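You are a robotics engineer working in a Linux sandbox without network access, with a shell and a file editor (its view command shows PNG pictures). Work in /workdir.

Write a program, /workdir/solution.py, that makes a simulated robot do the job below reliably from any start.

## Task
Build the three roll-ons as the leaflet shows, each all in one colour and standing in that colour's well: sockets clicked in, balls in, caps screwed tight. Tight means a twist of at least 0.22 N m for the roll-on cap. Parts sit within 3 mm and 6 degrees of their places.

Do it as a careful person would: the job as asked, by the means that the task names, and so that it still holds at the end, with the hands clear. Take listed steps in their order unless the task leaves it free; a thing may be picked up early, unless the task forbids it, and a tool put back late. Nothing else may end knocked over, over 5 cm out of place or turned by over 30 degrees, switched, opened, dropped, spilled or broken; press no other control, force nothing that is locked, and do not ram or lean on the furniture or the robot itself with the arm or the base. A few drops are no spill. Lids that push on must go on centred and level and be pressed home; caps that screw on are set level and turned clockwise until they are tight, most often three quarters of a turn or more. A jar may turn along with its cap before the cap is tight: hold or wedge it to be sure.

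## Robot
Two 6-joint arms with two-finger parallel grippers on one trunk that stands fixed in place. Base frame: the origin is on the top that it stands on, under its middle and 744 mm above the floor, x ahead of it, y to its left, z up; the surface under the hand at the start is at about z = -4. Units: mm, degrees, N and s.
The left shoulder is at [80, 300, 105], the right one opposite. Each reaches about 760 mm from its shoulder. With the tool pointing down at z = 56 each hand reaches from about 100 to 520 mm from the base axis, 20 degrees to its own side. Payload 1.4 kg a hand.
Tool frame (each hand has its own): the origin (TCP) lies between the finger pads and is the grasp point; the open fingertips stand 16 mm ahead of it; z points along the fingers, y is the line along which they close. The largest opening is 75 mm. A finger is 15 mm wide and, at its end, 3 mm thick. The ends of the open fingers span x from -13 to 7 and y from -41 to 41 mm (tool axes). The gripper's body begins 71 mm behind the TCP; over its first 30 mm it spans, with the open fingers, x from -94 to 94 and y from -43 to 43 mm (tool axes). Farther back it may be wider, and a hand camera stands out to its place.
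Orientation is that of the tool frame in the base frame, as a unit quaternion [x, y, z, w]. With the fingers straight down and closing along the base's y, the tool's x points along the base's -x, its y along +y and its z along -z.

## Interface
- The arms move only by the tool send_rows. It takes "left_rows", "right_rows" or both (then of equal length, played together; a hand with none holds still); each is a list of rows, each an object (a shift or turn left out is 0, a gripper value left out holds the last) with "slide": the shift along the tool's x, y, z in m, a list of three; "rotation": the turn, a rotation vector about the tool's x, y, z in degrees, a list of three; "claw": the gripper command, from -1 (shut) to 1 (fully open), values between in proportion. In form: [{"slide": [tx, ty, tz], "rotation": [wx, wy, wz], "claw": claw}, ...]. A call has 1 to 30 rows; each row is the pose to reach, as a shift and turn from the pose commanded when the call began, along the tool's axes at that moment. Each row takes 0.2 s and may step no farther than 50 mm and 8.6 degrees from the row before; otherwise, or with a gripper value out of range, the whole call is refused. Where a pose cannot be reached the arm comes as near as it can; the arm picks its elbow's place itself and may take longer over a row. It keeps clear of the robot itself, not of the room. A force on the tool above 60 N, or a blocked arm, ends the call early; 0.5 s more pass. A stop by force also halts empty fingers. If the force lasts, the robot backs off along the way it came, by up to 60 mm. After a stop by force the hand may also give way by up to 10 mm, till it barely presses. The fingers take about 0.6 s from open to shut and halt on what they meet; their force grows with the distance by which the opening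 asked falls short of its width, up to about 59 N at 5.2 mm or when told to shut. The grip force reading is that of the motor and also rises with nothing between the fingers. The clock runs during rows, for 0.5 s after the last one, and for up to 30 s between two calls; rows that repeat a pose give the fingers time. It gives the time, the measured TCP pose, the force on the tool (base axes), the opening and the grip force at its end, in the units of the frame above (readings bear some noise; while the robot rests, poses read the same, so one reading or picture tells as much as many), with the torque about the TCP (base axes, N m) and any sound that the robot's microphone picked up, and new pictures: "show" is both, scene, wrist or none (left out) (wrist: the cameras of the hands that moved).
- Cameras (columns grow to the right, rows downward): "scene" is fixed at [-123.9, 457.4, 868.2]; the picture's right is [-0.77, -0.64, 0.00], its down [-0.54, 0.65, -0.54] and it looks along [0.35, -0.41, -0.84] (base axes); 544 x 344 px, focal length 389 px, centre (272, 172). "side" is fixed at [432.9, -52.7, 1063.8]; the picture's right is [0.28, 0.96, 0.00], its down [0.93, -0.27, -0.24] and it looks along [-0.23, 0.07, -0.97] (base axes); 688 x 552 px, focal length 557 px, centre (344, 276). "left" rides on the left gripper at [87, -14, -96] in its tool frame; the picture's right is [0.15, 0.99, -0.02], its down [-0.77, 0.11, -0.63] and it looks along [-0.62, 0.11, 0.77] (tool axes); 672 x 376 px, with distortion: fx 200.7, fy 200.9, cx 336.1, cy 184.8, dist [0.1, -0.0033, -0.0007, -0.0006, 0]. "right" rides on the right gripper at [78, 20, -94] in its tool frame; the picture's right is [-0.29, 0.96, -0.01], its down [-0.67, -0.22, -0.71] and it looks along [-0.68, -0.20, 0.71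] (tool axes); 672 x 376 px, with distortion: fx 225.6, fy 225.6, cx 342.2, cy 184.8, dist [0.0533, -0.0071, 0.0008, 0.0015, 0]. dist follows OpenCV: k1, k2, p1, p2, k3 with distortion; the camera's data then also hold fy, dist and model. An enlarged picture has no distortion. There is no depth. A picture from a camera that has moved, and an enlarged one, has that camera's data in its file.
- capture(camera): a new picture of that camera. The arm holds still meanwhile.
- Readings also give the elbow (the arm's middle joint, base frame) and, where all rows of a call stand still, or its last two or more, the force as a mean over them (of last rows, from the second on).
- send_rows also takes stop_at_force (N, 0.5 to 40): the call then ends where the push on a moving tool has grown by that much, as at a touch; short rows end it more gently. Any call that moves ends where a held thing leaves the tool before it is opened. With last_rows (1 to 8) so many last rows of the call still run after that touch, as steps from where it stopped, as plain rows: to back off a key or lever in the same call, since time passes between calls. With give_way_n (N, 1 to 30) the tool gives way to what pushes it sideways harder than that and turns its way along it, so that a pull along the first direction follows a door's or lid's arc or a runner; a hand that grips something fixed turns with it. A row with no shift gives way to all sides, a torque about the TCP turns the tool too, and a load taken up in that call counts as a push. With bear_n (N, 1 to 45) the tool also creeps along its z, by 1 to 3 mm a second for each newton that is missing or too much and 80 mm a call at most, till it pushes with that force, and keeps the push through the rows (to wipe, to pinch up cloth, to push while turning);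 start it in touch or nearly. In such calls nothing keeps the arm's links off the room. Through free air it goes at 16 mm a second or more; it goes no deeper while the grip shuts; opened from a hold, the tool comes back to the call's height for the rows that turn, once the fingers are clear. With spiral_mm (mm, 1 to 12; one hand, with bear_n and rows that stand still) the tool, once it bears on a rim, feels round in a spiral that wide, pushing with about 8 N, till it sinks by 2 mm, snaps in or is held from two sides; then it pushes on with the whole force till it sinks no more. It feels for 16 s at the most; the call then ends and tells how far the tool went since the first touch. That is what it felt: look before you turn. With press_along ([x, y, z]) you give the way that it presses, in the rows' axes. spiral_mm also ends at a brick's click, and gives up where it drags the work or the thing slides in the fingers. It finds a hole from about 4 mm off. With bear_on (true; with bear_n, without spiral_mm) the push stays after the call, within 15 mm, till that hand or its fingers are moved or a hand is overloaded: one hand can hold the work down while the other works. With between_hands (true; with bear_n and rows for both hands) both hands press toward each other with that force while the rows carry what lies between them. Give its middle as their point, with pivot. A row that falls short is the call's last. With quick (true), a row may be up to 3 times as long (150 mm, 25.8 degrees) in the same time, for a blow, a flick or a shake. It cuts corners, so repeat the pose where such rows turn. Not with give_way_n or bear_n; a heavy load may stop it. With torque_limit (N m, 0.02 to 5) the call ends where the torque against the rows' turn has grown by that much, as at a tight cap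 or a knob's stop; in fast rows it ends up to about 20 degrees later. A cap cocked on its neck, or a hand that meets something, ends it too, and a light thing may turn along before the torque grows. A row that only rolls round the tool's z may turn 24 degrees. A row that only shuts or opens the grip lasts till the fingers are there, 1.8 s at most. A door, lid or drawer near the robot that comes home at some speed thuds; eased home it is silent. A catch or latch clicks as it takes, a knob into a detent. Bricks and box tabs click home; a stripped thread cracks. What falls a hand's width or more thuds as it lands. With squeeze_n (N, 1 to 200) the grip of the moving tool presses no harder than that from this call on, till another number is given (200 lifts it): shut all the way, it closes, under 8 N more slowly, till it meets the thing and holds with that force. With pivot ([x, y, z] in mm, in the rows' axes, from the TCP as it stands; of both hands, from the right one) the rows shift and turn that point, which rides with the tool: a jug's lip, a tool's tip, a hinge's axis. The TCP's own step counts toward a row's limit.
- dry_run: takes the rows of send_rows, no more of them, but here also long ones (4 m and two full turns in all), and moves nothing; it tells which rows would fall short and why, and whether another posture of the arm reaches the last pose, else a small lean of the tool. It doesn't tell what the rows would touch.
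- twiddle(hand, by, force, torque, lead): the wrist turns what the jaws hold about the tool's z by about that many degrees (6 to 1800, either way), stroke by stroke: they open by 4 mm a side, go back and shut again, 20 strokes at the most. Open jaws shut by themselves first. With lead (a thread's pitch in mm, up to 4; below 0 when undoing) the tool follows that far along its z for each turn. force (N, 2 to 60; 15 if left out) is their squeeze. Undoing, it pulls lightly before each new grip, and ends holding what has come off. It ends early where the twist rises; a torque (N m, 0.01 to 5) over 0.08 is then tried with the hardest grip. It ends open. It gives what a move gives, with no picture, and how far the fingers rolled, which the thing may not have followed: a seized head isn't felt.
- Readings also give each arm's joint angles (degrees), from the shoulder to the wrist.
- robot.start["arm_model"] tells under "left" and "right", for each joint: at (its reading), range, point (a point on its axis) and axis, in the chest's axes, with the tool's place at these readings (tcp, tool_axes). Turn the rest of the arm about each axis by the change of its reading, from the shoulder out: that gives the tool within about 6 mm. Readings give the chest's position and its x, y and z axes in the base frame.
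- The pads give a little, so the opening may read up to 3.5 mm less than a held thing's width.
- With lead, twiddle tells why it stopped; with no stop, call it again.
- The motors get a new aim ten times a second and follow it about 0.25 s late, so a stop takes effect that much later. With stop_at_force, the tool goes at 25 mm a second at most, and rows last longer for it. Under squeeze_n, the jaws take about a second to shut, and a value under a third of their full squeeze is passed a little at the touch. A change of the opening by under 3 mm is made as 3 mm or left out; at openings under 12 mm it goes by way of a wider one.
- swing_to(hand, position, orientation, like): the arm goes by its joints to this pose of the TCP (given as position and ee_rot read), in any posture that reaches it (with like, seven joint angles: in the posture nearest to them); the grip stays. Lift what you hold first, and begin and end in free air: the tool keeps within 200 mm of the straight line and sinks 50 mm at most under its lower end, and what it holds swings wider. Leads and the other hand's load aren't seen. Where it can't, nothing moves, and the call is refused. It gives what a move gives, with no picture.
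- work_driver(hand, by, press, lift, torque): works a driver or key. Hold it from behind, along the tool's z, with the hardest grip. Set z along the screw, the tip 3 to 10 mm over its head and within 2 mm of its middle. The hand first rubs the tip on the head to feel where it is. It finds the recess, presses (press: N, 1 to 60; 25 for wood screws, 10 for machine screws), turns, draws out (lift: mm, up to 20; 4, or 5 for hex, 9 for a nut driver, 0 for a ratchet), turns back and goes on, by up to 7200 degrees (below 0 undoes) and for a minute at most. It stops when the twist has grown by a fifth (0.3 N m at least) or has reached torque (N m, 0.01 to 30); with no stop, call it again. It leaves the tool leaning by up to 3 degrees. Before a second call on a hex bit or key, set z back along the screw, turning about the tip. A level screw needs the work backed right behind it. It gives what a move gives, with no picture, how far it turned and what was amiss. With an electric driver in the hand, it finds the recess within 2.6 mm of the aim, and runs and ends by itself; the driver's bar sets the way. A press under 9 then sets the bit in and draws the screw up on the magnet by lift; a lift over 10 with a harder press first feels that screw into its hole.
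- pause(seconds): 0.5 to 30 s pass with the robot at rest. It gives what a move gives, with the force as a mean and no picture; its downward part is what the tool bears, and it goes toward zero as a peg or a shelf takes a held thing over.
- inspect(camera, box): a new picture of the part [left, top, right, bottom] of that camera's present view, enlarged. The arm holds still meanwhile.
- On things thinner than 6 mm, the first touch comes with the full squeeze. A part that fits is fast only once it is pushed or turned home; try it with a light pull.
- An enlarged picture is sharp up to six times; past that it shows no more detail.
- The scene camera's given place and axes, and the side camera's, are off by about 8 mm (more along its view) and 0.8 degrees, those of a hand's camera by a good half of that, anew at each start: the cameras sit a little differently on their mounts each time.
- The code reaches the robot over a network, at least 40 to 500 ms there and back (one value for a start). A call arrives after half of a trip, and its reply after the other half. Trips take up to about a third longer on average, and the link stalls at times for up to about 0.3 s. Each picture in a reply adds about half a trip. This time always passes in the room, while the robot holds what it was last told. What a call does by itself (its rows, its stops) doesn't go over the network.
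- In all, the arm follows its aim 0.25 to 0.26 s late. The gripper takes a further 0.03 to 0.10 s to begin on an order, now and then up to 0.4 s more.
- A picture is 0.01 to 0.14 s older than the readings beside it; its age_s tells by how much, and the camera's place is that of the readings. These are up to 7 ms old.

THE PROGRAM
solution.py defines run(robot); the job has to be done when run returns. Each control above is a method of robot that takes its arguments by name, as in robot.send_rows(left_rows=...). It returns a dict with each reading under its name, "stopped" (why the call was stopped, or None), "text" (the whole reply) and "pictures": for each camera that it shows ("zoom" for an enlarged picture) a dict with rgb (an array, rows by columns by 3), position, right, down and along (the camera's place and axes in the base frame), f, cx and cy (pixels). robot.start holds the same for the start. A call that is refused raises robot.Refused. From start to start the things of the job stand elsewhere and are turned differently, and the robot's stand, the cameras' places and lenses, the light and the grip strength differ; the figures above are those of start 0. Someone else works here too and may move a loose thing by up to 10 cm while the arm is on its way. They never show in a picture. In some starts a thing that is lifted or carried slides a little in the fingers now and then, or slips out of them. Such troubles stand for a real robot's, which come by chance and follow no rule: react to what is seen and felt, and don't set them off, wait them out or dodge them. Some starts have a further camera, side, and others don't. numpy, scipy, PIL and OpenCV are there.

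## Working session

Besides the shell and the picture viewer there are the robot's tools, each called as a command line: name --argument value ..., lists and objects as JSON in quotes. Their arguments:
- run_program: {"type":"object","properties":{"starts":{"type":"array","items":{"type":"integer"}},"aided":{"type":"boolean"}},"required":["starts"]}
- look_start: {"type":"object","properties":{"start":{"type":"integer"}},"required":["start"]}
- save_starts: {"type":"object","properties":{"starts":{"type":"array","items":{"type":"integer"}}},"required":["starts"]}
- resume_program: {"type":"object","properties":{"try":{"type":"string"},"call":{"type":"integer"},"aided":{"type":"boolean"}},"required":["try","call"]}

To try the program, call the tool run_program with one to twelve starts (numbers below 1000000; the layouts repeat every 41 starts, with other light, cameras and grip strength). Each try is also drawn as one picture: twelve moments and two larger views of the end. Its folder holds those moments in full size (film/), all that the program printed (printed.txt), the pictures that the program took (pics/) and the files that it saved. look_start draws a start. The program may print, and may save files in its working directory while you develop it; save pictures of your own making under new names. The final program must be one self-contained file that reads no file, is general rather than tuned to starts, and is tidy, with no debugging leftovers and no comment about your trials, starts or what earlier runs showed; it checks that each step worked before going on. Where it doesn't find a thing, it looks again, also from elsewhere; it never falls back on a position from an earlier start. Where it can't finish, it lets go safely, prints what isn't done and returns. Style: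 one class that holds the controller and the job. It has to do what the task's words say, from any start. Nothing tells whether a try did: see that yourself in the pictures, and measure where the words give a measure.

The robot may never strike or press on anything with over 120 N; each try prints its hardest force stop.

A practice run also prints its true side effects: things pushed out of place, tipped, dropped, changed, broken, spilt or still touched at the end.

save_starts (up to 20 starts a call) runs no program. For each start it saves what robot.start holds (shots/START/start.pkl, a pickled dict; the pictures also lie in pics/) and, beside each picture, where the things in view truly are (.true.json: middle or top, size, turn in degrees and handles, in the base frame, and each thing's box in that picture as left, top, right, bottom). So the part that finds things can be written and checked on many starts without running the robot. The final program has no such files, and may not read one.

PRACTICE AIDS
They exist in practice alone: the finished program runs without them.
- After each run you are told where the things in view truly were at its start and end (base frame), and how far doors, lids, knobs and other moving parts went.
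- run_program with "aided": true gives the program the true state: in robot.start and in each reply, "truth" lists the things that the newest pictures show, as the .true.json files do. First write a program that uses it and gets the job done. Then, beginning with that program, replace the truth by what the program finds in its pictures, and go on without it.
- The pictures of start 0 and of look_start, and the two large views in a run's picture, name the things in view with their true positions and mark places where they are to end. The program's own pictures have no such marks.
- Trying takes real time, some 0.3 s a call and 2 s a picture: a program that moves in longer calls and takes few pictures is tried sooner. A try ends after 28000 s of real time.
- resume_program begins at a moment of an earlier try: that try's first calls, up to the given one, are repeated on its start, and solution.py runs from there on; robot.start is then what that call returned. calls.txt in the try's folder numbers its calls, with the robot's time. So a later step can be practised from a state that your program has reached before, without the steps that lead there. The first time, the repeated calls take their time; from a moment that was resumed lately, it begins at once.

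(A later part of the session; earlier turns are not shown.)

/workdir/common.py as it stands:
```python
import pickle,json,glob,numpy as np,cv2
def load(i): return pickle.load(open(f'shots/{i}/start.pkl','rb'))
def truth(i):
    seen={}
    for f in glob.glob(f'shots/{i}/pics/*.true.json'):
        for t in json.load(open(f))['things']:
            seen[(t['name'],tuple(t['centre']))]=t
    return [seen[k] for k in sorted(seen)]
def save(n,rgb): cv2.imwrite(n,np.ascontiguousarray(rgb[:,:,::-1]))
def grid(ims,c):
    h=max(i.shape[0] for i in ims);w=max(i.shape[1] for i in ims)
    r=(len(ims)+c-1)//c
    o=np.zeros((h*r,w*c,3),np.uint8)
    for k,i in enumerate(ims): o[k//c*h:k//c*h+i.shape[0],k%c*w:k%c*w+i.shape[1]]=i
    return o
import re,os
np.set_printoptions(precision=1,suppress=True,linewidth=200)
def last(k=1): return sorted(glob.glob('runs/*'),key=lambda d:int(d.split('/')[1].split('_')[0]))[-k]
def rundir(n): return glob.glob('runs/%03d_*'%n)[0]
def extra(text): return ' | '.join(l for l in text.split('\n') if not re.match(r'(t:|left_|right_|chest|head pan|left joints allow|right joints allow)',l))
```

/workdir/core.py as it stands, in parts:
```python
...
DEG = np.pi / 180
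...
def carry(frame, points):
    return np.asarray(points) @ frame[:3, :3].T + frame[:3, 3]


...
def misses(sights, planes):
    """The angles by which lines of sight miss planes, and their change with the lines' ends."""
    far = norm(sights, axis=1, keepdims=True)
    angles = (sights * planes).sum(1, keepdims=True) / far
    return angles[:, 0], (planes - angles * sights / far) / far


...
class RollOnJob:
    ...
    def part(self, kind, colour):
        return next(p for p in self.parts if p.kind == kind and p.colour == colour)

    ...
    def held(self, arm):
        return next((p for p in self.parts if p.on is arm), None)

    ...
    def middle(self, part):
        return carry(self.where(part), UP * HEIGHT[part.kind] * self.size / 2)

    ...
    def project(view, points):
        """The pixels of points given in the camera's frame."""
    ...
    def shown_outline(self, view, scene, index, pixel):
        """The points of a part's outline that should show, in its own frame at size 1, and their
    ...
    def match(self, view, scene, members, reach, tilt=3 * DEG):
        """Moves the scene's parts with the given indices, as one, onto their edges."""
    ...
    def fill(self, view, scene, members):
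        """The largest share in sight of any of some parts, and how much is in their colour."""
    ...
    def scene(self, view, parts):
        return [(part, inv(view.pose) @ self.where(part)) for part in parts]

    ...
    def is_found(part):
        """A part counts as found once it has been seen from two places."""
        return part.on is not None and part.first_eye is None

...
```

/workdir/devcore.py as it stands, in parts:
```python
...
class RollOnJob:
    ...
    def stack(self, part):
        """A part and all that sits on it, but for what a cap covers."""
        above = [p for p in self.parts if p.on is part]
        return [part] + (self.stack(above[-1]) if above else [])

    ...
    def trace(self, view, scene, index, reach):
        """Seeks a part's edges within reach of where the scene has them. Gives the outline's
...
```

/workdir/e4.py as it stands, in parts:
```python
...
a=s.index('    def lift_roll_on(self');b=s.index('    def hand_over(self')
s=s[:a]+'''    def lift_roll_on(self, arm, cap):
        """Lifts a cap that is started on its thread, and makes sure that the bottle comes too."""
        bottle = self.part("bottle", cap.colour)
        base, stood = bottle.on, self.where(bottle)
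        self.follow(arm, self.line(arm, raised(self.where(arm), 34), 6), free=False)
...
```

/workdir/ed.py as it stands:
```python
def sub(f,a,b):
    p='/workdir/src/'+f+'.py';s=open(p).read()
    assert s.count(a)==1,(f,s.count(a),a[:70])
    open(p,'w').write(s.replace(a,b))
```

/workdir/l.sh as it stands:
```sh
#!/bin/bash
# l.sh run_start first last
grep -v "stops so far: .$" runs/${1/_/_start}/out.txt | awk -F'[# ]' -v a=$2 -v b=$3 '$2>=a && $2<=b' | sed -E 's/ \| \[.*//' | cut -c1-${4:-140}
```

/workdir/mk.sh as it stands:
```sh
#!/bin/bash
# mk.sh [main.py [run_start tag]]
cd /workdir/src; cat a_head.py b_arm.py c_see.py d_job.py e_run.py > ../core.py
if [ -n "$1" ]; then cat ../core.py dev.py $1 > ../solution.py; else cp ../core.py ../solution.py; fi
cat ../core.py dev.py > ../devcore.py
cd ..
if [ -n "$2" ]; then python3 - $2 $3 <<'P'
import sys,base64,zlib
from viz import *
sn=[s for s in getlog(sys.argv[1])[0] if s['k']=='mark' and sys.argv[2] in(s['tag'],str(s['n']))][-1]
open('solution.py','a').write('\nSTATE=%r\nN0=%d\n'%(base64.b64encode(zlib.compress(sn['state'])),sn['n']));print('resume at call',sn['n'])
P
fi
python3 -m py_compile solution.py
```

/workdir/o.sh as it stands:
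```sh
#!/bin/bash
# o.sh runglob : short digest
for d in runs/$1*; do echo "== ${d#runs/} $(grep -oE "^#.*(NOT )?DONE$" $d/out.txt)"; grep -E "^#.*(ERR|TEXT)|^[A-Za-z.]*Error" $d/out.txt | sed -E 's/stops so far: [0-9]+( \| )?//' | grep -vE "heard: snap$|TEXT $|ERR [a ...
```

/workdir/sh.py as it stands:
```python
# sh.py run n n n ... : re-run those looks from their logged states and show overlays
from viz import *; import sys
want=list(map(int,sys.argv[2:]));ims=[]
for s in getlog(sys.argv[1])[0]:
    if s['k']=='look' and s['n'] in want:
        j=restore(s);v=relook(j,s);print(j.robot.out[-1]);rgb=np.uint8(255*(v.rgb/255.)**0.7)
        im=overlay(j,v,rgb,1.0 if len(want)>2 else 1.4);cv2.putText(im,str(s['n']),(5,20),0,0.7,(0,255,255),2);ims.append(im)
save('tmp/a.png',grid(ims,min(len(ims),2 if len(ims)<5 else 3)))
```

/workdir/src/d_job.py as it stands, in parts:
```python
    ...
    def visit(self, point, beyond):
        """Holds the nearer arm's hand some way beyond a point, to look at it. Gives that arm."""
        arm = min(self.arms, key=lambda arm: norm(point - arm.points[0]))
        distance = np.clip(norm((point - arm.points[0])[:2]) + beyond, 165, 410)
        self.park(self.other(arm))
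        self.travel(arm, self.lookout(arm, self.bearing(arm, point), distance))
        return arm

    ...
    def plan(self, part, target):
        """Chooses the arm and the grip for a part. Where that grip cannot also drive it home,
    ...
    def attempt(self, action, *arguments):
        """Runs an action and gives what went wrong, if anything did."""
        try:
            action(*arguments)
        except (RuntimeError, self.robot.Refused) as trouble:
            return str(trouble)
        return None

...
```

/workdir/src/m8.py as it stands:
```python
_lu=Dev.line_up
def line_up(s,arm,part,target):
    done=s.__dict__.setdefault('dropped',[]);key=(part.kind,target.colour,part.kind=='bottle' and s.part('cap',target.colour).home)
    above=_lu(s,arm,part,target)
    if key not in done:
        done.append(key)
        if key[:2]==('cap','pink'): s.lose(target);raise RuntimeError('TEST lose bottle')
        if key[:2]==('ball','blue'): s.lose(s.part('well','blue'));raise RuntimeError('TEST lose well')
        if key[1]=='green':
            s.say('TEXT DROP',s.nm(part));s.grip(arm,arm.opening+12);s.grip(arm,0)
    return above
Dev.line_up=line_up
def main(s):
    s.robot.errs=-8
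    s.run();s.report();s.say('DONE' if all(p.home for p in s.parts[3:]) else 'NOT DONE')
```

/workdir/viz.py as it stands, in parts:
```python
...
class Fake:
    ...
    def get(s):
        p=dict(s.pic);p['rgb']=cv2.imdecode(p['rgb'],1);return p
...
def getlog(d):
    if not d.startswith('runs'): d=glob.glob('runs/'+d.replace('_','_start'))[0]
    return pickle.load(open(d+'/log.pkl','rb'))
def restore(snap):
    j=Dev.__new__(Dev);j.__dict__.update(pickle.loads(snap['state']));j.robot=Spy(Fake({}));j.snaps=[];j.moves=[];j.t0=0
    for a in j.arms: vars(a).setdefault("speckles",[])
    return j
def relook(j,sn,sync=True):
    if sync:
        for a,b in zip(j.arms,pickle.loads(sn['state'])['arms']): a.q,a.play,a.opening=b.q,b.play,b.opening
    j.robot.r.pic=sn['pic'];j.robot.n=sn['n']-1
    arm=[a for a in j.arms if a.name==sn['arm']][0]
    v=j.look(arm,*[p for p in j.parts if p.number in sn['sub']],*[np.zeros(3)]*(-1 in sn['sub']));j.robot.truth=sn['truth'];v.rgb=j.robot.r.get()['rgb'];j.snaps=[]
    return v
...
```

```bash
cd /workdir && export OMP_NUM_THREADS=1; python3 - <<'E'
from ed import sub
sub('c_see','''        root, best, least = scene[members[0]][0], None, 0.55
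''','''        root, best, to_beat = scene[members[0]][0], None, 0.0
''')
sub('c_see','''        for reach in [near] + [near + 8] * int(near < 14):
            if least < 0.9:
                fit = self.match(view, scene, members, reach, tilt)
                if (fit.quality > least and fit.due > 20
                        and self.fill(view, fit.scene, members)[1] > filled):
                    best, least = fit, fit.quality + 0.2
''','''        stages = [(near, 0.55), (near + 8, 0.55)] if near < 14 else [(near, 0.55)]
        if root.on in self.arms:
            stages += [(18, 0.85), (28, 0.85)]
        for reach, least in stages:
            if to_beat < 0.9:
                fit = self.match(view, scene, members, reach, tilt)
                if (fit.quality > max(least, to_beat) and fit.due > 20
                        and self.fill(view, fit.scene, members)[1] > filled):
                    best, to_beat = fit, fit.quality + 0.2
''')
sub('d_job','''            if self.attempt(self.check_seat, self.visit(self.middle(part), 40), part):
                part.on = None
''','''            self.attempt(self.check_seat, self.visit(self.middle(part), 40), part)
''')
sub('d_job','''        """The part for a step. Any ball will do that is not in another socket."""
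        if kind != "ball":
            return self.part(kind, colour)
        socket = self.part("socket", colour)
        return max((p for p in self.parts if p.kind == "ball"
                    and (p.on is socket or p.on not in self.parts)),
                   key=lambda p: (p.on is socket, p.on in self.arms, self.is_found(p)))
''','''        """The part for a step. Any ball will do, but once chosen it stays with its socket."""
        if kind != "ball":
            return self.part(kind, colour)
        socket = self.part("socket", colour)
        return max((p for p in self.parts if p.kind == "ball"
                    and (p.plan is None or p.plan.target is socket)),
                   key=lambda p: (p.plan is not None, self.is_found(p)))
''')
E
./mk.sh m8.py
cat > t28.py <<'E'
from viz import *
ims=[]
for d,n in (('029_37',542),('026_34',558),('026_35',572),('025_23',487),('025_15',526),('024_70',409)):
    s=[s for s in getlog(d)[0] if s['k']=='look' and s['n']==n][0]
    j=restore(s);arm=[a for a in j.arms if a.name==s['arm']][0];h=j.held(arm)
    def tr(a,view,scene,members):
        if scene[members[0]][0] is h:
            f=j.match(view,scene,members,2.5,10*DEG);t=f.traces[0];i=members[0]
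            im=np.uint8(255*(j.robot.r.get()['rgb']/255.)**0.7).copy()
            for p in j.project(view,j.shown_outline(view,f.scene,i,t.pixel)[1]): cv2.circle(im,tuple(map(int,p.round())),1,(255,0,0),-1)
            pts=carry(f.scene[i][1],t.points*j.size);e=abs(misses(pts,t.planes)[0])*t.far
            for p,x in zip(j.project(view,pts),e): cv2.circle(im,tuple(map(int,p.round())),1,(0,255,0) if x<0.35+0.5*t.pixel else (255,255,0),-1)
            ims.append(im);raise StopIteration
    j.track=tr
    try: relook(j,s)
    except StopIteration: pass
save('tmp/a.png',grid(ims,3))
E
python3 t28.py
```

```text
(no output)
```

View /workdir/tmp/a.png

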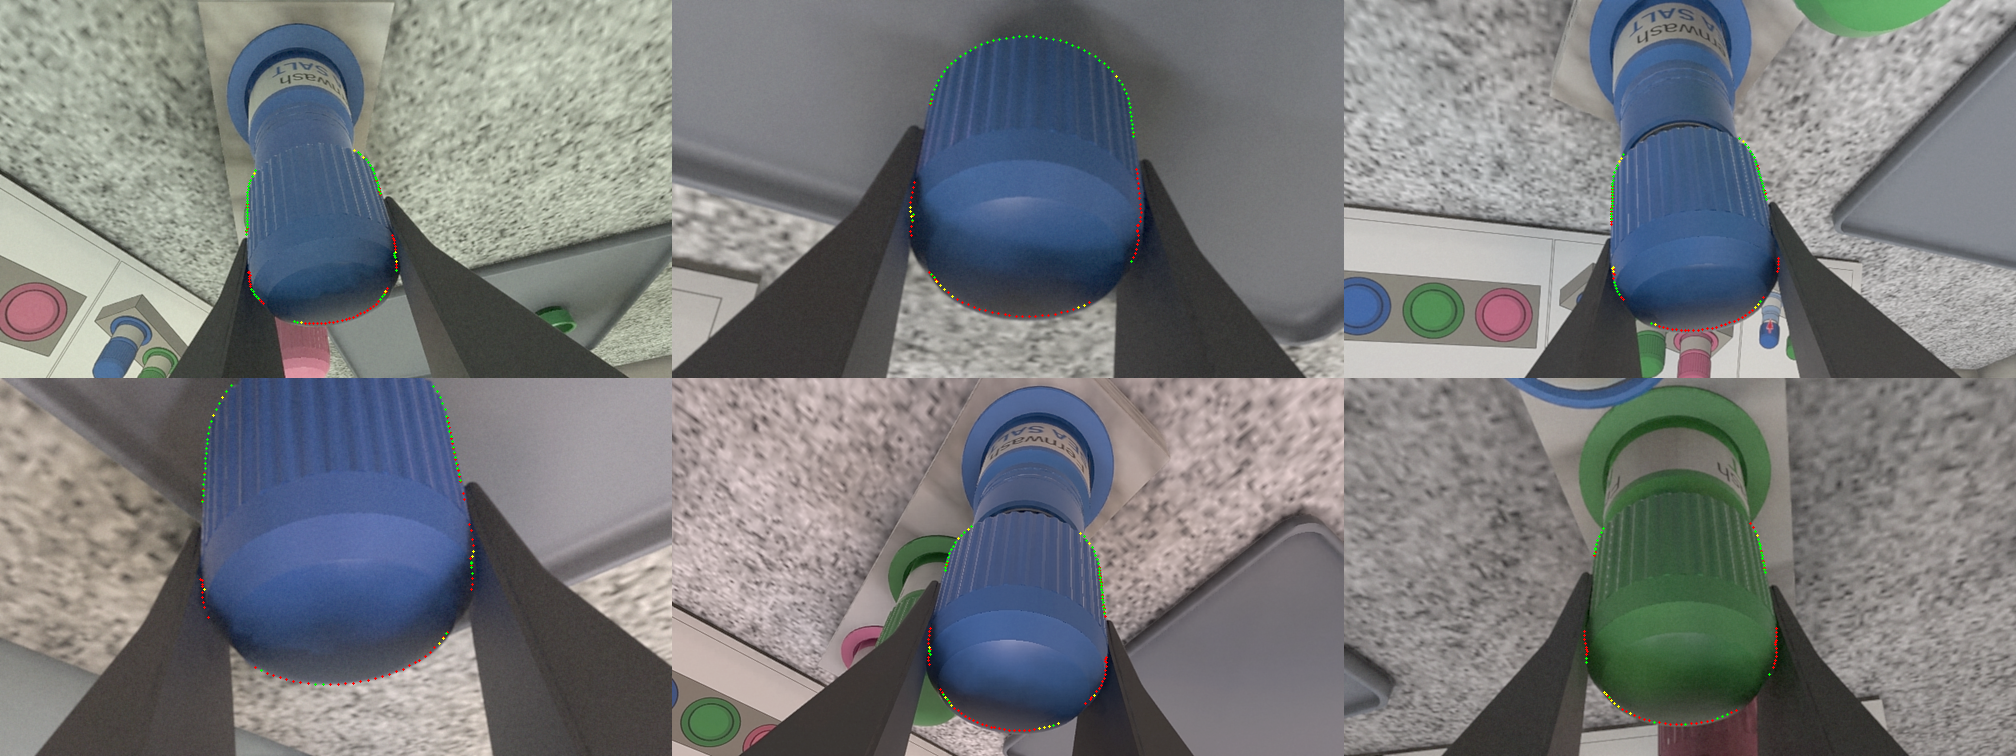

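```bash
cd /workdir && export OMP_NUM_THREADS=1; cat > t29.py <<'E'
from viz import *
import devcore
R=[]
old=devcore.is_crisp
for d in sorted(glob.glob('runs/02[56]*')):
  for s in getlog(d)[0]:
    if s['k']!='look' or s['n']<280: continue
    j=restore(s);arm=[a for a in j.arms if a.name==s['arm']][0];h=j.held(arm)
    if not h or h.kind!='bottle' or not j.stack(h)[-1].threaded or not j.stack(h)[-1].home: continue
    def tr(a,view,scene,members):
        if scene[members[0]][0] is h:
            devcore.is_crisp=lambda k,hh,e,p:(hh<39) if k=='cap' else old(k,hh,e,p)
            f=j.match(view,scene,members,2.5,10*DEG)
            devcore.is_crisp=lambda k,hh,e,p:hh>=43
            if f.quality>0.75:
                i=members[-1];t=j.trace(view,f.scene,i,2.5);eye=inv(f.scene[i][1])[:3,3]/j.size
                e=abs(misses(carry(f.scene[i][1],t.points*j.size),t.planes)[0])*t.far
                if t.due>8: R.append(((eye[2]-48)/np.hypot(*eye[:2]),len(e)/t.due,np.median(e) if len(e) else np.nan,(e<0.5).sum()/t.due))
            devcore.is_crisp=old;raise StopIteration
    j.track=tr
    try: relook(j,s)
    except StopIteration: pass
R=np.array(R);np.set_printoptions(precision=2)
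for a,b in ((0,.45),(.45,.55),(.55,.65),(.65,.75),(.75,.85),(.85,.95),(.95,1.1),(1.1,3)):
    r=R[(R[:,0]>=a)&(R[:,0]<b)]
    if len(r): print(a,b,len(r),'found',np.percentile(r[:,1],[10,50]),'err',np.nanpercentile(r[:,2],[50,90]),'good',np.percentile(r[:,3],[10,50]))
E
python3 t29.py
```

```text
0 0.45 60 found [0.02 0.16] err [0.4  0.94] good [0.   0.07]
0.45 0.55 53 found [0.06 0.26] err [0.48 1.88] good [0.  0.1]
0.55 0.65 5 found [0.15 0.36] err [1.47 1.92] good [0.   0.11]
0.65 0.75 61 found [0.3  0.68] err [0.34 1.37] good [0.07 0.44]
0.75 0.85 9 found [0.25 0.37] err [0.61 1.29] good [0.08 0.11]
0.85 0.95 14 found [0.96 1.  ] err [0.2  0.27] good [0.77 0.96]
0.95 1.1 17 found [0.91 1.  ] err [0.09 0.21] good [0.84 1.  ]
1.1 3 1 found [1. 1.] err [0.03 0.03] good [1. 1.]
```

```bash
cd /workdir && for d in runs/02[3-7]* runs/029_start21; do awk -v d=${d#runs/} '/ plan /{p=$4" "$5" lean "$(NF-($NF=="LOOSE"))} / off /{o2=o1;o1=$0} /ERR advance it does not go on/{sub(/^[^[]*/,"",o1); sub(/ w .*/,"",o1); print d,$1,p,o1}' $d/out.txt; done | sed 's/start//'; ./l.sh 029_21 552 580 130 | sed -E 's/ \|.*//' | cut -c1-100
```

```text
023_22 #93 bbo right lean 40 [ 2.2 1.8 16. ] tilt 1.6 F [2.7 2.1 4.3]
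023_22 #636 gca left lean 8 [-0.3 0.2 25.9] tilt 2.6 F [ 2.3 -1.2 7.6]
023_37 #552 gca right lean 32 [-0.1 0.9 25.5] tilt 2.2 F [1.1 1. 4.5]
025_13 #537 gca right lean 16 [ 3.1 1.5 16.2] tilt 1.3 F [-1.2 -0.4 12.6]
025_16 #337 pca right lean 40 [ 1.3 2.6 28.8] tilt 2.5 F [-0.1 -0.1 7.9]
025_16 #359 pca right lean 40 [ 1. 2.2 29.4] tilt 2.5 F [-0.5 -0.7 5.3]
025_18 #540 bca right lean 40 [ 1.4 1.3 18.7] tilt 1.7 F [1.4 1.3 2. ]
026_32 #310 pca left lean 32 [ 1. 0.2 14.7] tilt 0.8 F [ 1.4 -1.6 1.5]
027_19 #478 pca left lean 24 [-19.8 12.1 33.2] tilt 0.4 F [-7.6 0.7 21. ]
029_21 #79 gbo left lean 24 [ 0.6 -1.3 20. ] tilt 1.8 F [-2.1 2.8 8.8]
029_21 #85 gbo left lean 24 [ 1.2 -1.4 20.4] tilt 2.0 F [-1. 1. 11.3]
029_21 #113 gbo left lean 24 [ 0.8 -2.2 20.3] tilt 1.8 F [-1.6 1.8 16.8]
029_21 #147 gbo left lean 24 [ 1.5 -1.8 20.5] tilt 2.2 F [-1.8 3.6 13. ]
029_21 #569 pca right lean 8 [ 4.5 3.4 17.8] tilt 2.5 F [2. 1.4 7.1]
#553 882.0 look r f496 pbo pca
#554 884.8  grip pca -1.3
#560 899.8  loosen pbo held 1.0
#560 899.8 look r f423 pwe pbo(2) pca(2) gap0.59
#560 899.8  off pbo [-4.1 -0.2 27.1] tilt 1.5 F [3.6 2.6 0.5] w 42.5
#562 901.5 look r f411 pwe pbo pca gap0.11
#562 901.5  off pbo [ 1.3 -0.4 23. ] tilt 0.4 F [1.5 2. 0.7] w 42.5
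#565 904.3 look r f413 pwe pbo pca gap0.07
#565 904.3  off pbo [ 1. 0.7 23.1] tilt 0.2 F [0.3 1.1 0.4] w 42.5
#568 907.3 look r f415 pwe pbo pca gap0.07
#568 907.3  off pbo [ 0.9 0.5 21.6] tilt 0.1 F [-2.5 -1.9 -0.4] w 42.5
#569 910.3  off pbo [ 4.5 3.4 17.8] tilt 2.5 F [2. 1.4 7.1] w 42.5
#569 910.3 ERR advance it does not go on
#570 911.6 MARK pbo real 1055 cpu 89
#572 914.8 look r f396 pwe pbo pca gap0.07
#572 914.8  off pbo [ 2.3 1.4 32.9] tilt 0.4 F [3. 2.1 1. ] w 42.5
#575 918.0 look r f420 pwe pbo pca gap0.07
#575 918.0  off pbo [ 0.2 0.2 20.7] tilt 0.1 F [0.4 0.8 0.3] w 42.5
#576 920.8  off pbo [0.7 0.7 0.3] tilt 0.4 F [2.9 2.2 3.1] w 42.5
#580 925.5 look r f582 pwe pbo pca
#580 925.5  off pbo [0.2 0.5 0.2] tilt 0.3
#580 925.5  off pbo [0.1 0.4 0.3] tilt 0.3
#580 925.5 MARK bca real 1076 cpu 90
#580 925.5 plan bca right 62.6 [ 0. -15.] lean 0 
```

```bash
cd /workdir && ./mk.sh m8.py && grep -n "stages\|once chosen" core.py
```

```text
985:        stages = [(near, 0.55), (near + 8, 0.55)] if near < 14 else [(near, 0.55)]
987:            stages += [(18, 0.85), (28, 0.85)]
988:        for reach, least in stages:
1684:        """The part for a step. Any ball will do, but once chosen it stays with its socket."""
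```

run_program --starts '[19,21,37,46]'

```text
start 19: the program ran to its end; ended at 1225 s after 914 calls; force stops 0; side effects: the hand isn't clear of rollons cap green; picture: runs/030_start19/film.png
truly, at the start (base frame, mm): marble holder middle [391.0, 49.0, 13.0], turned 144.0 degrees; roll-on bottle middle [445.0, -150.0, 36.0], turned -23.0 degrees; roller ball middle [343.0, -131.0, 19.0], turned 140.0 degrees; roll-on bottle middle [454.0, -295.0, 36.0], turned 159.0 degrees; roller ball middle [329.0, -238.0, 19.0], turned -12.0 degrees; roll-on bottle middle [434.0, 345.0, 36.0], turned -137.0 degrees; roller ball middle [330.0, -321.0, 19.0], turned 164.0 degrees; ball socket middle [321.0, 372.0, 15.0], turned -127.0 degrees; roll-on cap middle [463.0, 292.0, 26.0], turned 16.0 degrees; ball socket middle [338.0, 271.0, 15.0], turned -1.0 degrees; roll-on cap middle [452.0, -214.0, 26.0], turned -32.0 degrees; ball socket middle [324.0, 433.0, 15.0], turned -147.0 degrees; roll-on cap middle [467.0, 425.0, 26.0], turned 53.0 degrees; parts tray middle [391.0, -237.0, 6.0], turned -90.0 degrees; parts tray middle [387.0, 363.0, 6.0], turned -90.0 degrees; roll-on set leaflet middle [640.0, 64.0, 132.0], turned -90.0 degrees
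truly, at the end (base frame, mm): marble holder middle [391.0, 50.0, 13.0], turned 144.0 degrees; roll-on bottle middle [430.0, 342.0, 36.0], turned 32.0 degrees; roller ball middle [329.0, 94.0, 86.0], turned 163.0 degrees; roll-on bottle middle [392.0, 50.0, 40.0], turned 100.0 degrees; roller ball middle [430.0, 342.0, 82.0], turned 96.0 degrees; roll-on bottle middle [329.0, 94.0, 40.0], turned -123.0 degrees; roller ball middle [392.0, 50.0, 86.0], turned -145.0 degrees; ball socket middle [430.0, 342.0, 73.0], turned -108.0 degrees; roll-on cap middle [430.0, 342.0, 80.0], turned -55.0 degrees; ball socket middle [392.0, 50.0, 77.0], turned 29.0 degrees; roll-on cap middle [392.0, 50.0, 90.0], turned 62.0 degrees; ball socket middle [329.0, 94.0, 77.0], turned 149.0 degrees; roll-on cap middle [467.0, 425.0, 26.0], turned 53.0 degrees; parts tray middle [387.0, 363.0, 6.0], turned -90.0 degrees; roll-on set leaflet middle [640.0, 64.0, 132.0], turned -90.0 degrees; parts tray middle [391.0, -237.0, 6.0], turned -90.0 degrees

start 21: the program ran to its end; ended at 1716 s after 1028 calls; force stops 0; side effects: rollons cap green is still touched; picture: runs/030_start21/film.png
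truly, at the start (base frame, mm): marble holder middle [383.0, -107.0, 7.0], turned -169.0 degrees; roll-on bottle middle [424.0, 258.0, 29.0], turned 179.0 degrees; roller ball middle [300.0, -243.0, 13.0], turned 168.0 degrees; roll-on bottle middle [441.0, 172.0, 29.0], turned 130.0 degrees; roller ball middle [297.0, -324.0, 13.0], turned 152.0 degrees; roll-on bottle middle [435.0, 343.0, 29.0], turned -131.0 degrees; roller ball middle [295.0, -404.0, 13.0], turned -60.0 degrees; ball socket middle [314.0, 259.0, 9.0], turned 139.0 degrees; roll-on cap middle [431.0, -416.0, 19.0], turned -15.0 degrees; ball socket middle [285.0, 367.0, 9.0], turned -85.0 degrees; roll-on cap middle [427.0, -341.0, 19.0], turned -59.0 degrees; ball socket middle [320.0, 208.0, 9.0], turned 129.0 degrees; roll-on cap middle [436.0, -223.0, 19.0], turned -134.0 degrees; parts tray middle [369.0, 278.0, 1.0], turned -93.0 degrees; parts tray middle [359.0, -326.0, 1.0], turned -92.0 degrees; roll-on set leaflet middle [619.0, -34.0, 127.0], turned -92.0 degrees
truly, at the end (base frame, mm): marble holder middle [314.0, -110.0, 7.0], turned -154.0 degrees; roll-on bottle middle [378.0, -78.0, 32.0], turned -175.0 degrees; roller ball middle [218.0, -328.0, 116.0], turned 125.0 degrees; roll-on bottle middle [212.0, -326.0, 74.0], turned 44.0 degrees; roller ball middle [378.0, -78.0, 74.0], turned -132.0 degrees; roll-on bottle middle [250.0, -141.0, 32.0], turned 71.0 degrees; roller ball middle [250.0, -141.0, 75.0], turned 14.0 degrees; ball socket middle [378.0, -78.0, 67.0], turned 177.0 degrees; roll-on cap middle [378.0, -78.0, 73.0], turned -117.0 degrees; ball socket middle [217.0, -328.0, 108.0], turned 148.0 degrees; roll-on cap middle [219.0, -328.0, 120.0], turned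 -68.0 degrees; ball socket middle [250.0, -141.0, 67.0], turned 106.0 degrees; roll-on cap middle [436.0, -223.0, 19.0], turned -134.0 degrees; parts tray middle [359.0, -326.0, 1.0], turned -92.0 degrees; parts tray middle [369.0, 278.0, 1.0], turned -93.0 degrees

start 37: the program ran to its end; ended at 1715 s after 1097 calls; force stops 0; side effects: rollons cap green is still touched; picture: runs/030_start37/film.png
truly, at the start (base frame, mm): marble holder middle [423.0, 76.0, 10.0], turned -125.0 degrees; roll-on bottle middle [465.0, 445.0, 33.0], turned -63.0 degrees; roller ball middle [232.0, -146.0, 16.0], turned -41.0 degrees; roll-on bottle middle [350.0, -300.0, 33.0], turned -174.0 degrees; roller ball middle [227.0, -227.0, 16.0], turned 107.0 degrees; roll-on bottle middle [417.0, 265.0, 33.0], turned 148.0 degrees; roller ball middle [222.0, -308.0, 16.0], turned -40.0 degrees; ball socket middle [275.0, 346.0, 12.0], turned 91.0 degrees; roll-on cap middle [451.0, 366.0, 23.0], turned -88.0 degrees; ball socket middle [289.0, 395.0, 12.0], turned 156.0 degrees; roll-on cap middle [357.0, -214.0, 23.0], turned 42.0 degrees; ball socket middle [305.0, 480.0, 12.0], turned -131.0 degrees; roll-on cap middle [383.0, -155.0, 23.0], turned 46.0 degrees; parts tray middle [367.0, 382.0, 4.0], turned -104.0 degrees; parts tray middle [291.0, -231.0, 4.0], turned -94.0 degrees; roll-on set leaflet middle [656.0, 89.0, 129.0], turned -94.0 degrees
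truly, at the end (base frame, mm): marble holder middle [423.0, 76.0, 10.0], turned -125.0 degrees; roll-on bottle middle [467.0, 138.0, 37.0], turned -52.0 degrees; roller ball middle [467.0, 138.0, 81.0], turned 58.0 degrees; roll-on bottle middle [201.0, -359.0, 77.0], turned 126.0 degrees; roller ball middle [214.0, -366.0, 118.0], turned 57.0 degrees; roll-on bottle middle [381.0, 15.0, 37.0], turned 116.0 degrees; roller ball middle [381.0, 15.0, 81.0], turned 55.0 degrees; ball socket middle [467.0, 138.0, 73.0], turned 79.0 degrees; roll-on cap middle [467.0, 138.0, 80.0], turned 41.0 degrees; ball socket middle [212.0, -365.0, 111.0], turned 1.0 degrees; roll-on cap middle [215.0, -366.0, 123.0], turned -13.0 degrees; ball socket middle [381.0, 15.0, 73.0], turned 155.0 degrees; roll-on cap middle [383.0, -155.0, 23.0], turned 46.0 degrees; parts tray middle [291.0, -231.0, 4.0], turned -94.0 degrees; parts tray middle [367.0, 382.0, 4.0], turned -104.0 degrees

start 46: the program ran to its end; ended at 1538 s after 830 calls; force stops 0; side effects: rollons cap blue is still touched; picture: runs/030_start46/film.png
truly, at the start (base frame, mm): marble holder middle [341.0, -21.0, 13.0], turned 95.0 degrees; roll-on bottle middle [363.0, 214.0, 38.0], turned -3.0 degrees; roller ball middle [312.0, -259.0, 20.0], turned 29.0 degrees; roll-on bottle middle [449.0, -322.0, 38.0], turned -147.0 degrees; roller ball middle [327.0, -335.0, 20.0], turned -22.0 degrees; roll-on bottle middle [449.0, -381.0, 38.0], turned -178.0 degrees; roller ball middle [342.0, -411.0, 20.0], turned -71.0 degrees; ball socket middle [276.0, 207.0, 15.0], turned -83.0 degrees; roll-on cap middle [353.0, 364.0, 27.0], turned 103.0 degrees; ball socket middle [227.0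, 366.0, 15.0], turned 126.0 degrees; roll-on cap middle [416.0, -220.0, 27.0], turned 14.0 degrees; ball socket middle [230.0, 300.0, 15.0], turned -88.0 degrees; roll-on cap middle [360.0, 291.0, 27.0], turned -96.0 degrees; parts tray middle [384.0, -324.0, 6.0], turned -79.0 degrees; parts tray middle [307.0, 293.0, 6.0], turned -83.0 degrees; roll-on set leaflet middle [641.0, -36.0, 131.0], turned -85.0 degrees
truly, at the end (base frame, mm): marble holder middle [340.0, -21.0, 13.0], turned 95.0 degrees; roll-on bottle middle [347.0, -101.0, 42.0], turned 11.0 degrees; roller ball middle [347.0, -101.0, 90.0], turned 95.0 degrees; roll-on bottle middle [340.0, -20.0, 42.0], turned -118.0 degrees; roller ball middle [340.0, -20.0, 90.0], turned 84.0 degrees; roll-on bottle middle [488.0, 119.0, 21.0], turned -119.0 degrees; roller ball middle [446.0, 142.0, 21.0], turned -129.0 degrees; ball socket middle [347.0, -101.0, 81.0], turned -73.0 degrees; roll-on cap middle [347.0, -101.0, 88.0], turned 119.0 degrees; ball socket middle [340.0, -20.0, 81.0], turned 156.0 degrees; roll-on cap middle [340.0, -20.0, 88.0], turned -133.0 degrees; ball socket middle [454.0, 138.0, 21.0], turned 61.0 degrees; roll-on cap middle [362.0, 33.0, 169.0], turned -136.0 degrees; parts tray middle [383.0, -325.0, 6.0], turned -79.0 degrees; roll-on set leaflet middle [641.0, -36.0, 131.0], turned -85.0 degrees; parts tray middle [307.0, 293.0, 6.0], turned -83.0 degrees
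```

```bash
cd /workdir && ./o.sh 030 100 40 | tr '\n' ';' | sed 's/==/\n==/g'; echo; ./l.sh 030_46 700 830 130 | sed -E 's/ \|.*//; s/^(#[0-9]+) [0-9.]+ /\1 /' | cut -c1-100 | sed -n '/MARK bca/,$p' | head -50
```

```text
== 030_start19 ;#78 DROP gbo;#81 it does not go on;#168 DROP gso;#171 it does not go on;#280 DROP wba;#283 it slipped out;#321 TEST lose well;#387 TEST lose bottle;#394 563.7 ERR check_seat the pink bottle is not to be seen;#448 not found: pink bottle;#456 678.0 ERR check_seat the pink well is not to be seen;#456 the place of a well is not known;#617 it cannot be lined up;#640 the pink well is not to be seen;#703 it cannot be lined up #742 #786 #827 #871;#911 DROP gca;#913 stopped in row 1 (right hand): the held thing left the tool;SystemError: too many errors;
== 030_start21 ;#71 DROP gbo;#74 it does not go on;#183 DROP gso;#186 it does not go on;#206 heard: snap | stopped in row 3 (left hand): the arm was blocked;#307 DROP wba;#310 it slipped out;#342 TEST lose well;#404 TEST lose bottle;#542 DROP gca;#545 it does not go on;#552 the green well is not to be seen;#613 not found: green well #673 #733 #791 #852 #912 #970 #1028;SystemError: too many errors;
== 030_start37 ;#89 DROP gbo;#92 it does not go on;#188 DROP gso;#273 DROP wba;#276 it slipped out;#313 TEST lose well;#369 stopped in row 6 (left hand): the held thing left the tool;#387 TEST lose bottle;#530 DROP gca;#533 it does not go on;#540 the green well is not to be seen;#617 not found: green well #697 #779 #858 #938 #1019 #1097;SystemError: too many errors;
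== 030_start46 ;#37 something has been moved;#75 DROP gbo;#78 it does not go on;#119 something has been moved;#164 DROP gso;#241 DROP wba;#244 it slipped out;#280 TEST lose well;#329 TEST lose bottle;#485 DROP gca;#488 it slipped out;#589 DROP gbo;#591 stopped in row 1 (left hand): the held thing left the tool;#648 it does not go on;#655 the blue bottle is not to be seen;#662 1205.9 ERR check_seat the blue bottle is not to be seen;#710 not found: blue bottle;#718 1315.7 ERR check_seat the blue bottle is not to be seen;#766 not found: blue bottle;#774 1425.7 ERR check_seat the blue bottle is not to be seen;#822 not found: blue bottle;#830 1536.3 ERR check_seat the blue bottle is not to be seen;SystemError: too many errors;
```

```bash
cd /workdir && export OMP_NUM_THREADS=1; cat > k.sh <<'E'
#!/bin/bash
./l.sh $1 $2 $3 200 | sed -E 's/ \|.*//; s/^(#[0-9]+) [0-9.]+ +/\1 /; s/UNSEEN /-/g' | cut -c1-${4:-90} | tr '\n' ';' ; echo
E
chmod +x k.sh; ./k.sh 030_46 600 656; python3 sh.py 030_46 $(grep -E "^#(6[2-5][0-9]) .* look " runs/030_start46/out.txt | cut -d' ' -f1 | tr -d '#' | awk '$1<=652' | tail -6) > /dev/null
```

```text
#602 look r f568 pwe gwe bwe pbo gbo bbo bso pca gca;#604 grip gca -1.3;#606 agree 0.959;#606 agree 0.985;#607 look r f560 gwe bwe gbo bbo bso gca gap0.40;#609 look r f454 pwe gwe bwe pbo gbo bbo bso wba pca gca bca gap0.10;#609 off gbo [-2.7 -2.3 34.7] tilt 1.0 F [-1.2 -1.8 -0.1] w 48.4;#614 look r f447 pwe gwe bwe pbo gbo bbo bso wba pca gca bca gap0.08;#614 off gbo [ 0.9 0.9 26.5] tilt 0.5 F [-0.2 -1.1 -0.8] w 48.4;#616 look r f452 pwe gwe bwe pbo gbo bbo bso wba pca gca bca gap0.06;#616 off gbo [ 0.5 -0. 25. ] tilt 0.3 F [-1.4 -1.8 -0.5] w 48.4;#617 off gbo [ 0.6 0.1 -0.7] tilt 0.3 F [4. 2.6 1.5] w 48.4;#621 look r f601 pwe gwe bwe pbo gbo bbo bso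 pca gca;#621 off gbo [ 0.4 0.5 -0.6] tilt 0.2;#621 off gbo [ 0.3 0.4 -0.5] tilt 0.2;#621 MARK bca real 1400 cpu 71;#621 plan bca left 60.7 [8. 0.] lean 8 ;#625 look l f238 bca;#627 look l f657 bca;#628 grip bca -1.3;#630 look l f657 -bca;#632 loosen bca held 3.9;#632 look l f433 pwe gwe bwe pbo gbo bbo bso pca gca bca(5) -wba gap1.41;#632 off bca [-1.1 1.3 49.1] tilt 3.0 F [ 2.7 -1.6 1.5] w 48.4;#635 loosen bca held 1.7;#635 look l f432 pwe gwe bwe pbo gbo bbo bso pca gca bca -wba gap0.48;#635 off bca [ 0.9 -1. 33.6] tilt 4.2 F [-0.2 0.1 0. ] w 48.4;#638 loosen bca held 4.2;#638 look l f464 pwe gwe bwe pbo gbo bbo bso pca gca bca(7) -wba gap1.41;#638 off bca [-1.9 0.8 36.8] tilt 11.5 F [ 2.1 -2.2 0.9] w 48.4;#640 loosen bca held 4.7;#640 look l f483 gwe bwe gbo bbo bso gca bca(6) -wba gap0.54;#640 off bca [ 3.5 -0.9 31.3] tilt 4.8 F [-3.1 3.1 -1.9] w 48.4;#644 look l f498 gwe bwe gbo bbo bso gca bca -wba gap0.24;#644 off bca [-0.6 0.2 35.3] tilt 3.5 F [ 3.3 -3.1 0.9] w 48.4;#646 look l f509 gwe bwe gbo bbo bso gca bca -wba gap0.24;#646 off bca [ 0.8 -0.2 33.1] tilt 1.6 F [-4.3 4.2 -2.5] w 48.4;#648 off bca [ 1. -0.6 28.7] tilt 3.0 F [-0.5 0.4 11.2] w 48.4;#648 ERR advance it does not go on;#649 MARK bca real 1451 cpu 74;#651 look l f471 pwe gwe pbo gbo pca gca bca -bwe -bbo -bso -wba gap0.21;#652 look l f238 gwe gbo gca bca gap0.24;#654 look l f1267 -bwe;#655 look l f238 pwe gwe pbo gbo pca gca bca gap0.30;#655 ERR advance the blue bottle is not to be seen;#656 MARK bbo real 1481 cpu 78;
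```

View /workdir/tmp/a.png

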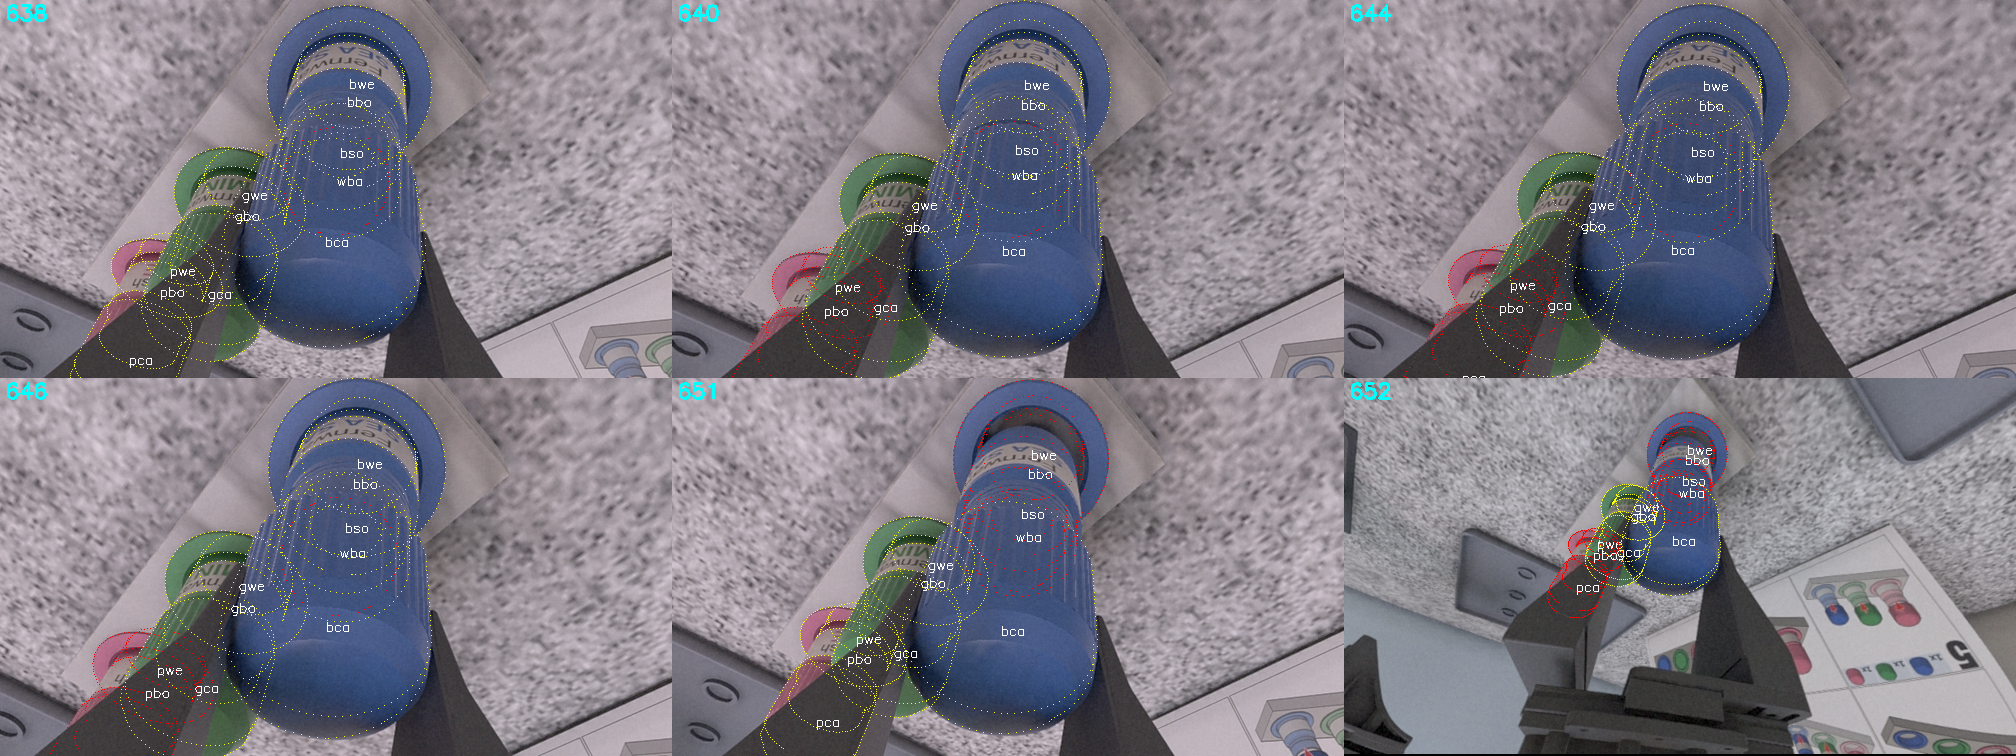

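```bash
cd /workdir && export OMP_NUM_THREADS=1; ./k.sh 030_19 387 396 60; ./k.sh 030_19 449 475 60;  ./k.sh 030_19 575 625 60; python3 sh.py 030_19 $(grep -E "^#(39[0-1]|45[0-3]|5[89][0-9]) .* look " runs/030_start19/out.txt | cut -d' ' -f1 | tr -d '#' | head -9) > /dev/null
```

```text
#387 look l f368 pwe gwe pbo gbo pso gso wba pca -wba gap0.1;#387 off pca [ 0.2 0.1 33.2] tilt 0.5 F [ 3. -1.9 1.7] w 45.;#387 ERR advance TEST lose bottle;#388 MARK pbo real 527 cpu 45;#390 look l f802 gwe gbo gso wba pca -pwe -pbo -pso -wba gap;#391 look l f239 gwe gbo gso wba pca gca gap0.09;#393 look l f1654 pwe -pbo;#394 look l f239 pwe gwe gbo gso wba pca gca gap0.09;#394 ERR check_seat the pink bottle is not to be seen;#396 look l f239 gwe gbo gso wba pca gca gap0.10;
#449 MARK pbo real 655 cpu 53;#452 look l f802 gwe gbo gso wba pca -pwe -pbo -pso -wba gap;#453 look l f239 gwe gbo gso wba pca gca gap0.10;#455 look l f1652 pca -pbo gap0.12;#456 look l f239 gwe gbo gso wba pca gca gap0.11;#456 ERR check_seat the pink well is not to be seen;#456 ERR advance the place of a well is not known;#457 MARK pbo real 667 cpu 53;#459 look l f239 gwe gbo gso wba pca gca gap0.12;#460 look l f1654;#462 look l f239 gwe gbo gso wba pca gca gap0.14;#463 look l f1596 pwe+ pbo+ pso+;#465 look l f1682 gwe gbo gso wba -pwe;#467 look l f1717 gwe gbo gso wba -pwe;#469 look l f1717 gwe gbo gso wba -pwe;#472 look r f227 pwe gwe pbo gbo pso gso wba wba gca;#472 off pbo [0.1 0.4 0. ] tilt 0.2;
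#580 look l f375 pwe pbo pca gca gap0.32;#580 off pbo [-0.3 -0. 28.1] tilt 1.0 F [ 4.7 -3. 1.6] w 45.;#582 look l f383 pbo pca gca -pwe gap0.08;#583 look l f239 pbo pca gca gap0.10;#585 look l f1023 pwe pbo pca gap0.09;#585 off pbo [-6.6 5.5 46.7] tilt 0.3 F [ 0.4 -0.5 -0.4] w 4;#590 look l f380 pbo pca gca -pwe gap0.08;#591 look l f239 pbo pca gca gap0.08;#593 look l f1023 pwe pbo pca gap0.07;#593 off pbo [-5.9 5.8 45.5] tilt 0.3 F [-0.9 0.9 -0.2] w 45;#596 look l f384 pbo pca gca -pwe gap0.08;#597 look l f239 pbo pca gca gap0.08;#599 look l f1021 pwe pbo pca gap0.06;#599 off pbo [-6.2 5.4 44.8] tilt 0.3 F [-1.5 1.7 -0.7] w 45;#604 look l f373 pbo pca gca -pwe gap0.08;#605 look l f239 pbo pca gca gap0.10;#607 look l f1024 pwe;#607 off pbo [-5.9 4.8 47.1] tilt 0.4 F [ 0.5 -0.6 0.3] w 45;#611 look l f377 pbo pca gca -pwe gap0.07;#612 look l f239 pbo pca gca gap0.09;#614 look l f1023 pwe pbo pca gap0.06;#614 off pbo [-5.7 5.6 45. ] tilt 0.3 F [-0.9 1.1 0.6] w 45.;#617 ERR advance it cannot be lined up;#618 MARK pbo real 1001 cpu 68;#620 look l f362 pwe pbo pca gca gap0.14;#620 off pbo [-0.1 0. 37.4] tilt 0.1 F [ 3.9 -2.7 1.4] w 45.;#625 look l f384 pbo pca gca -pwe gap0.07;
```

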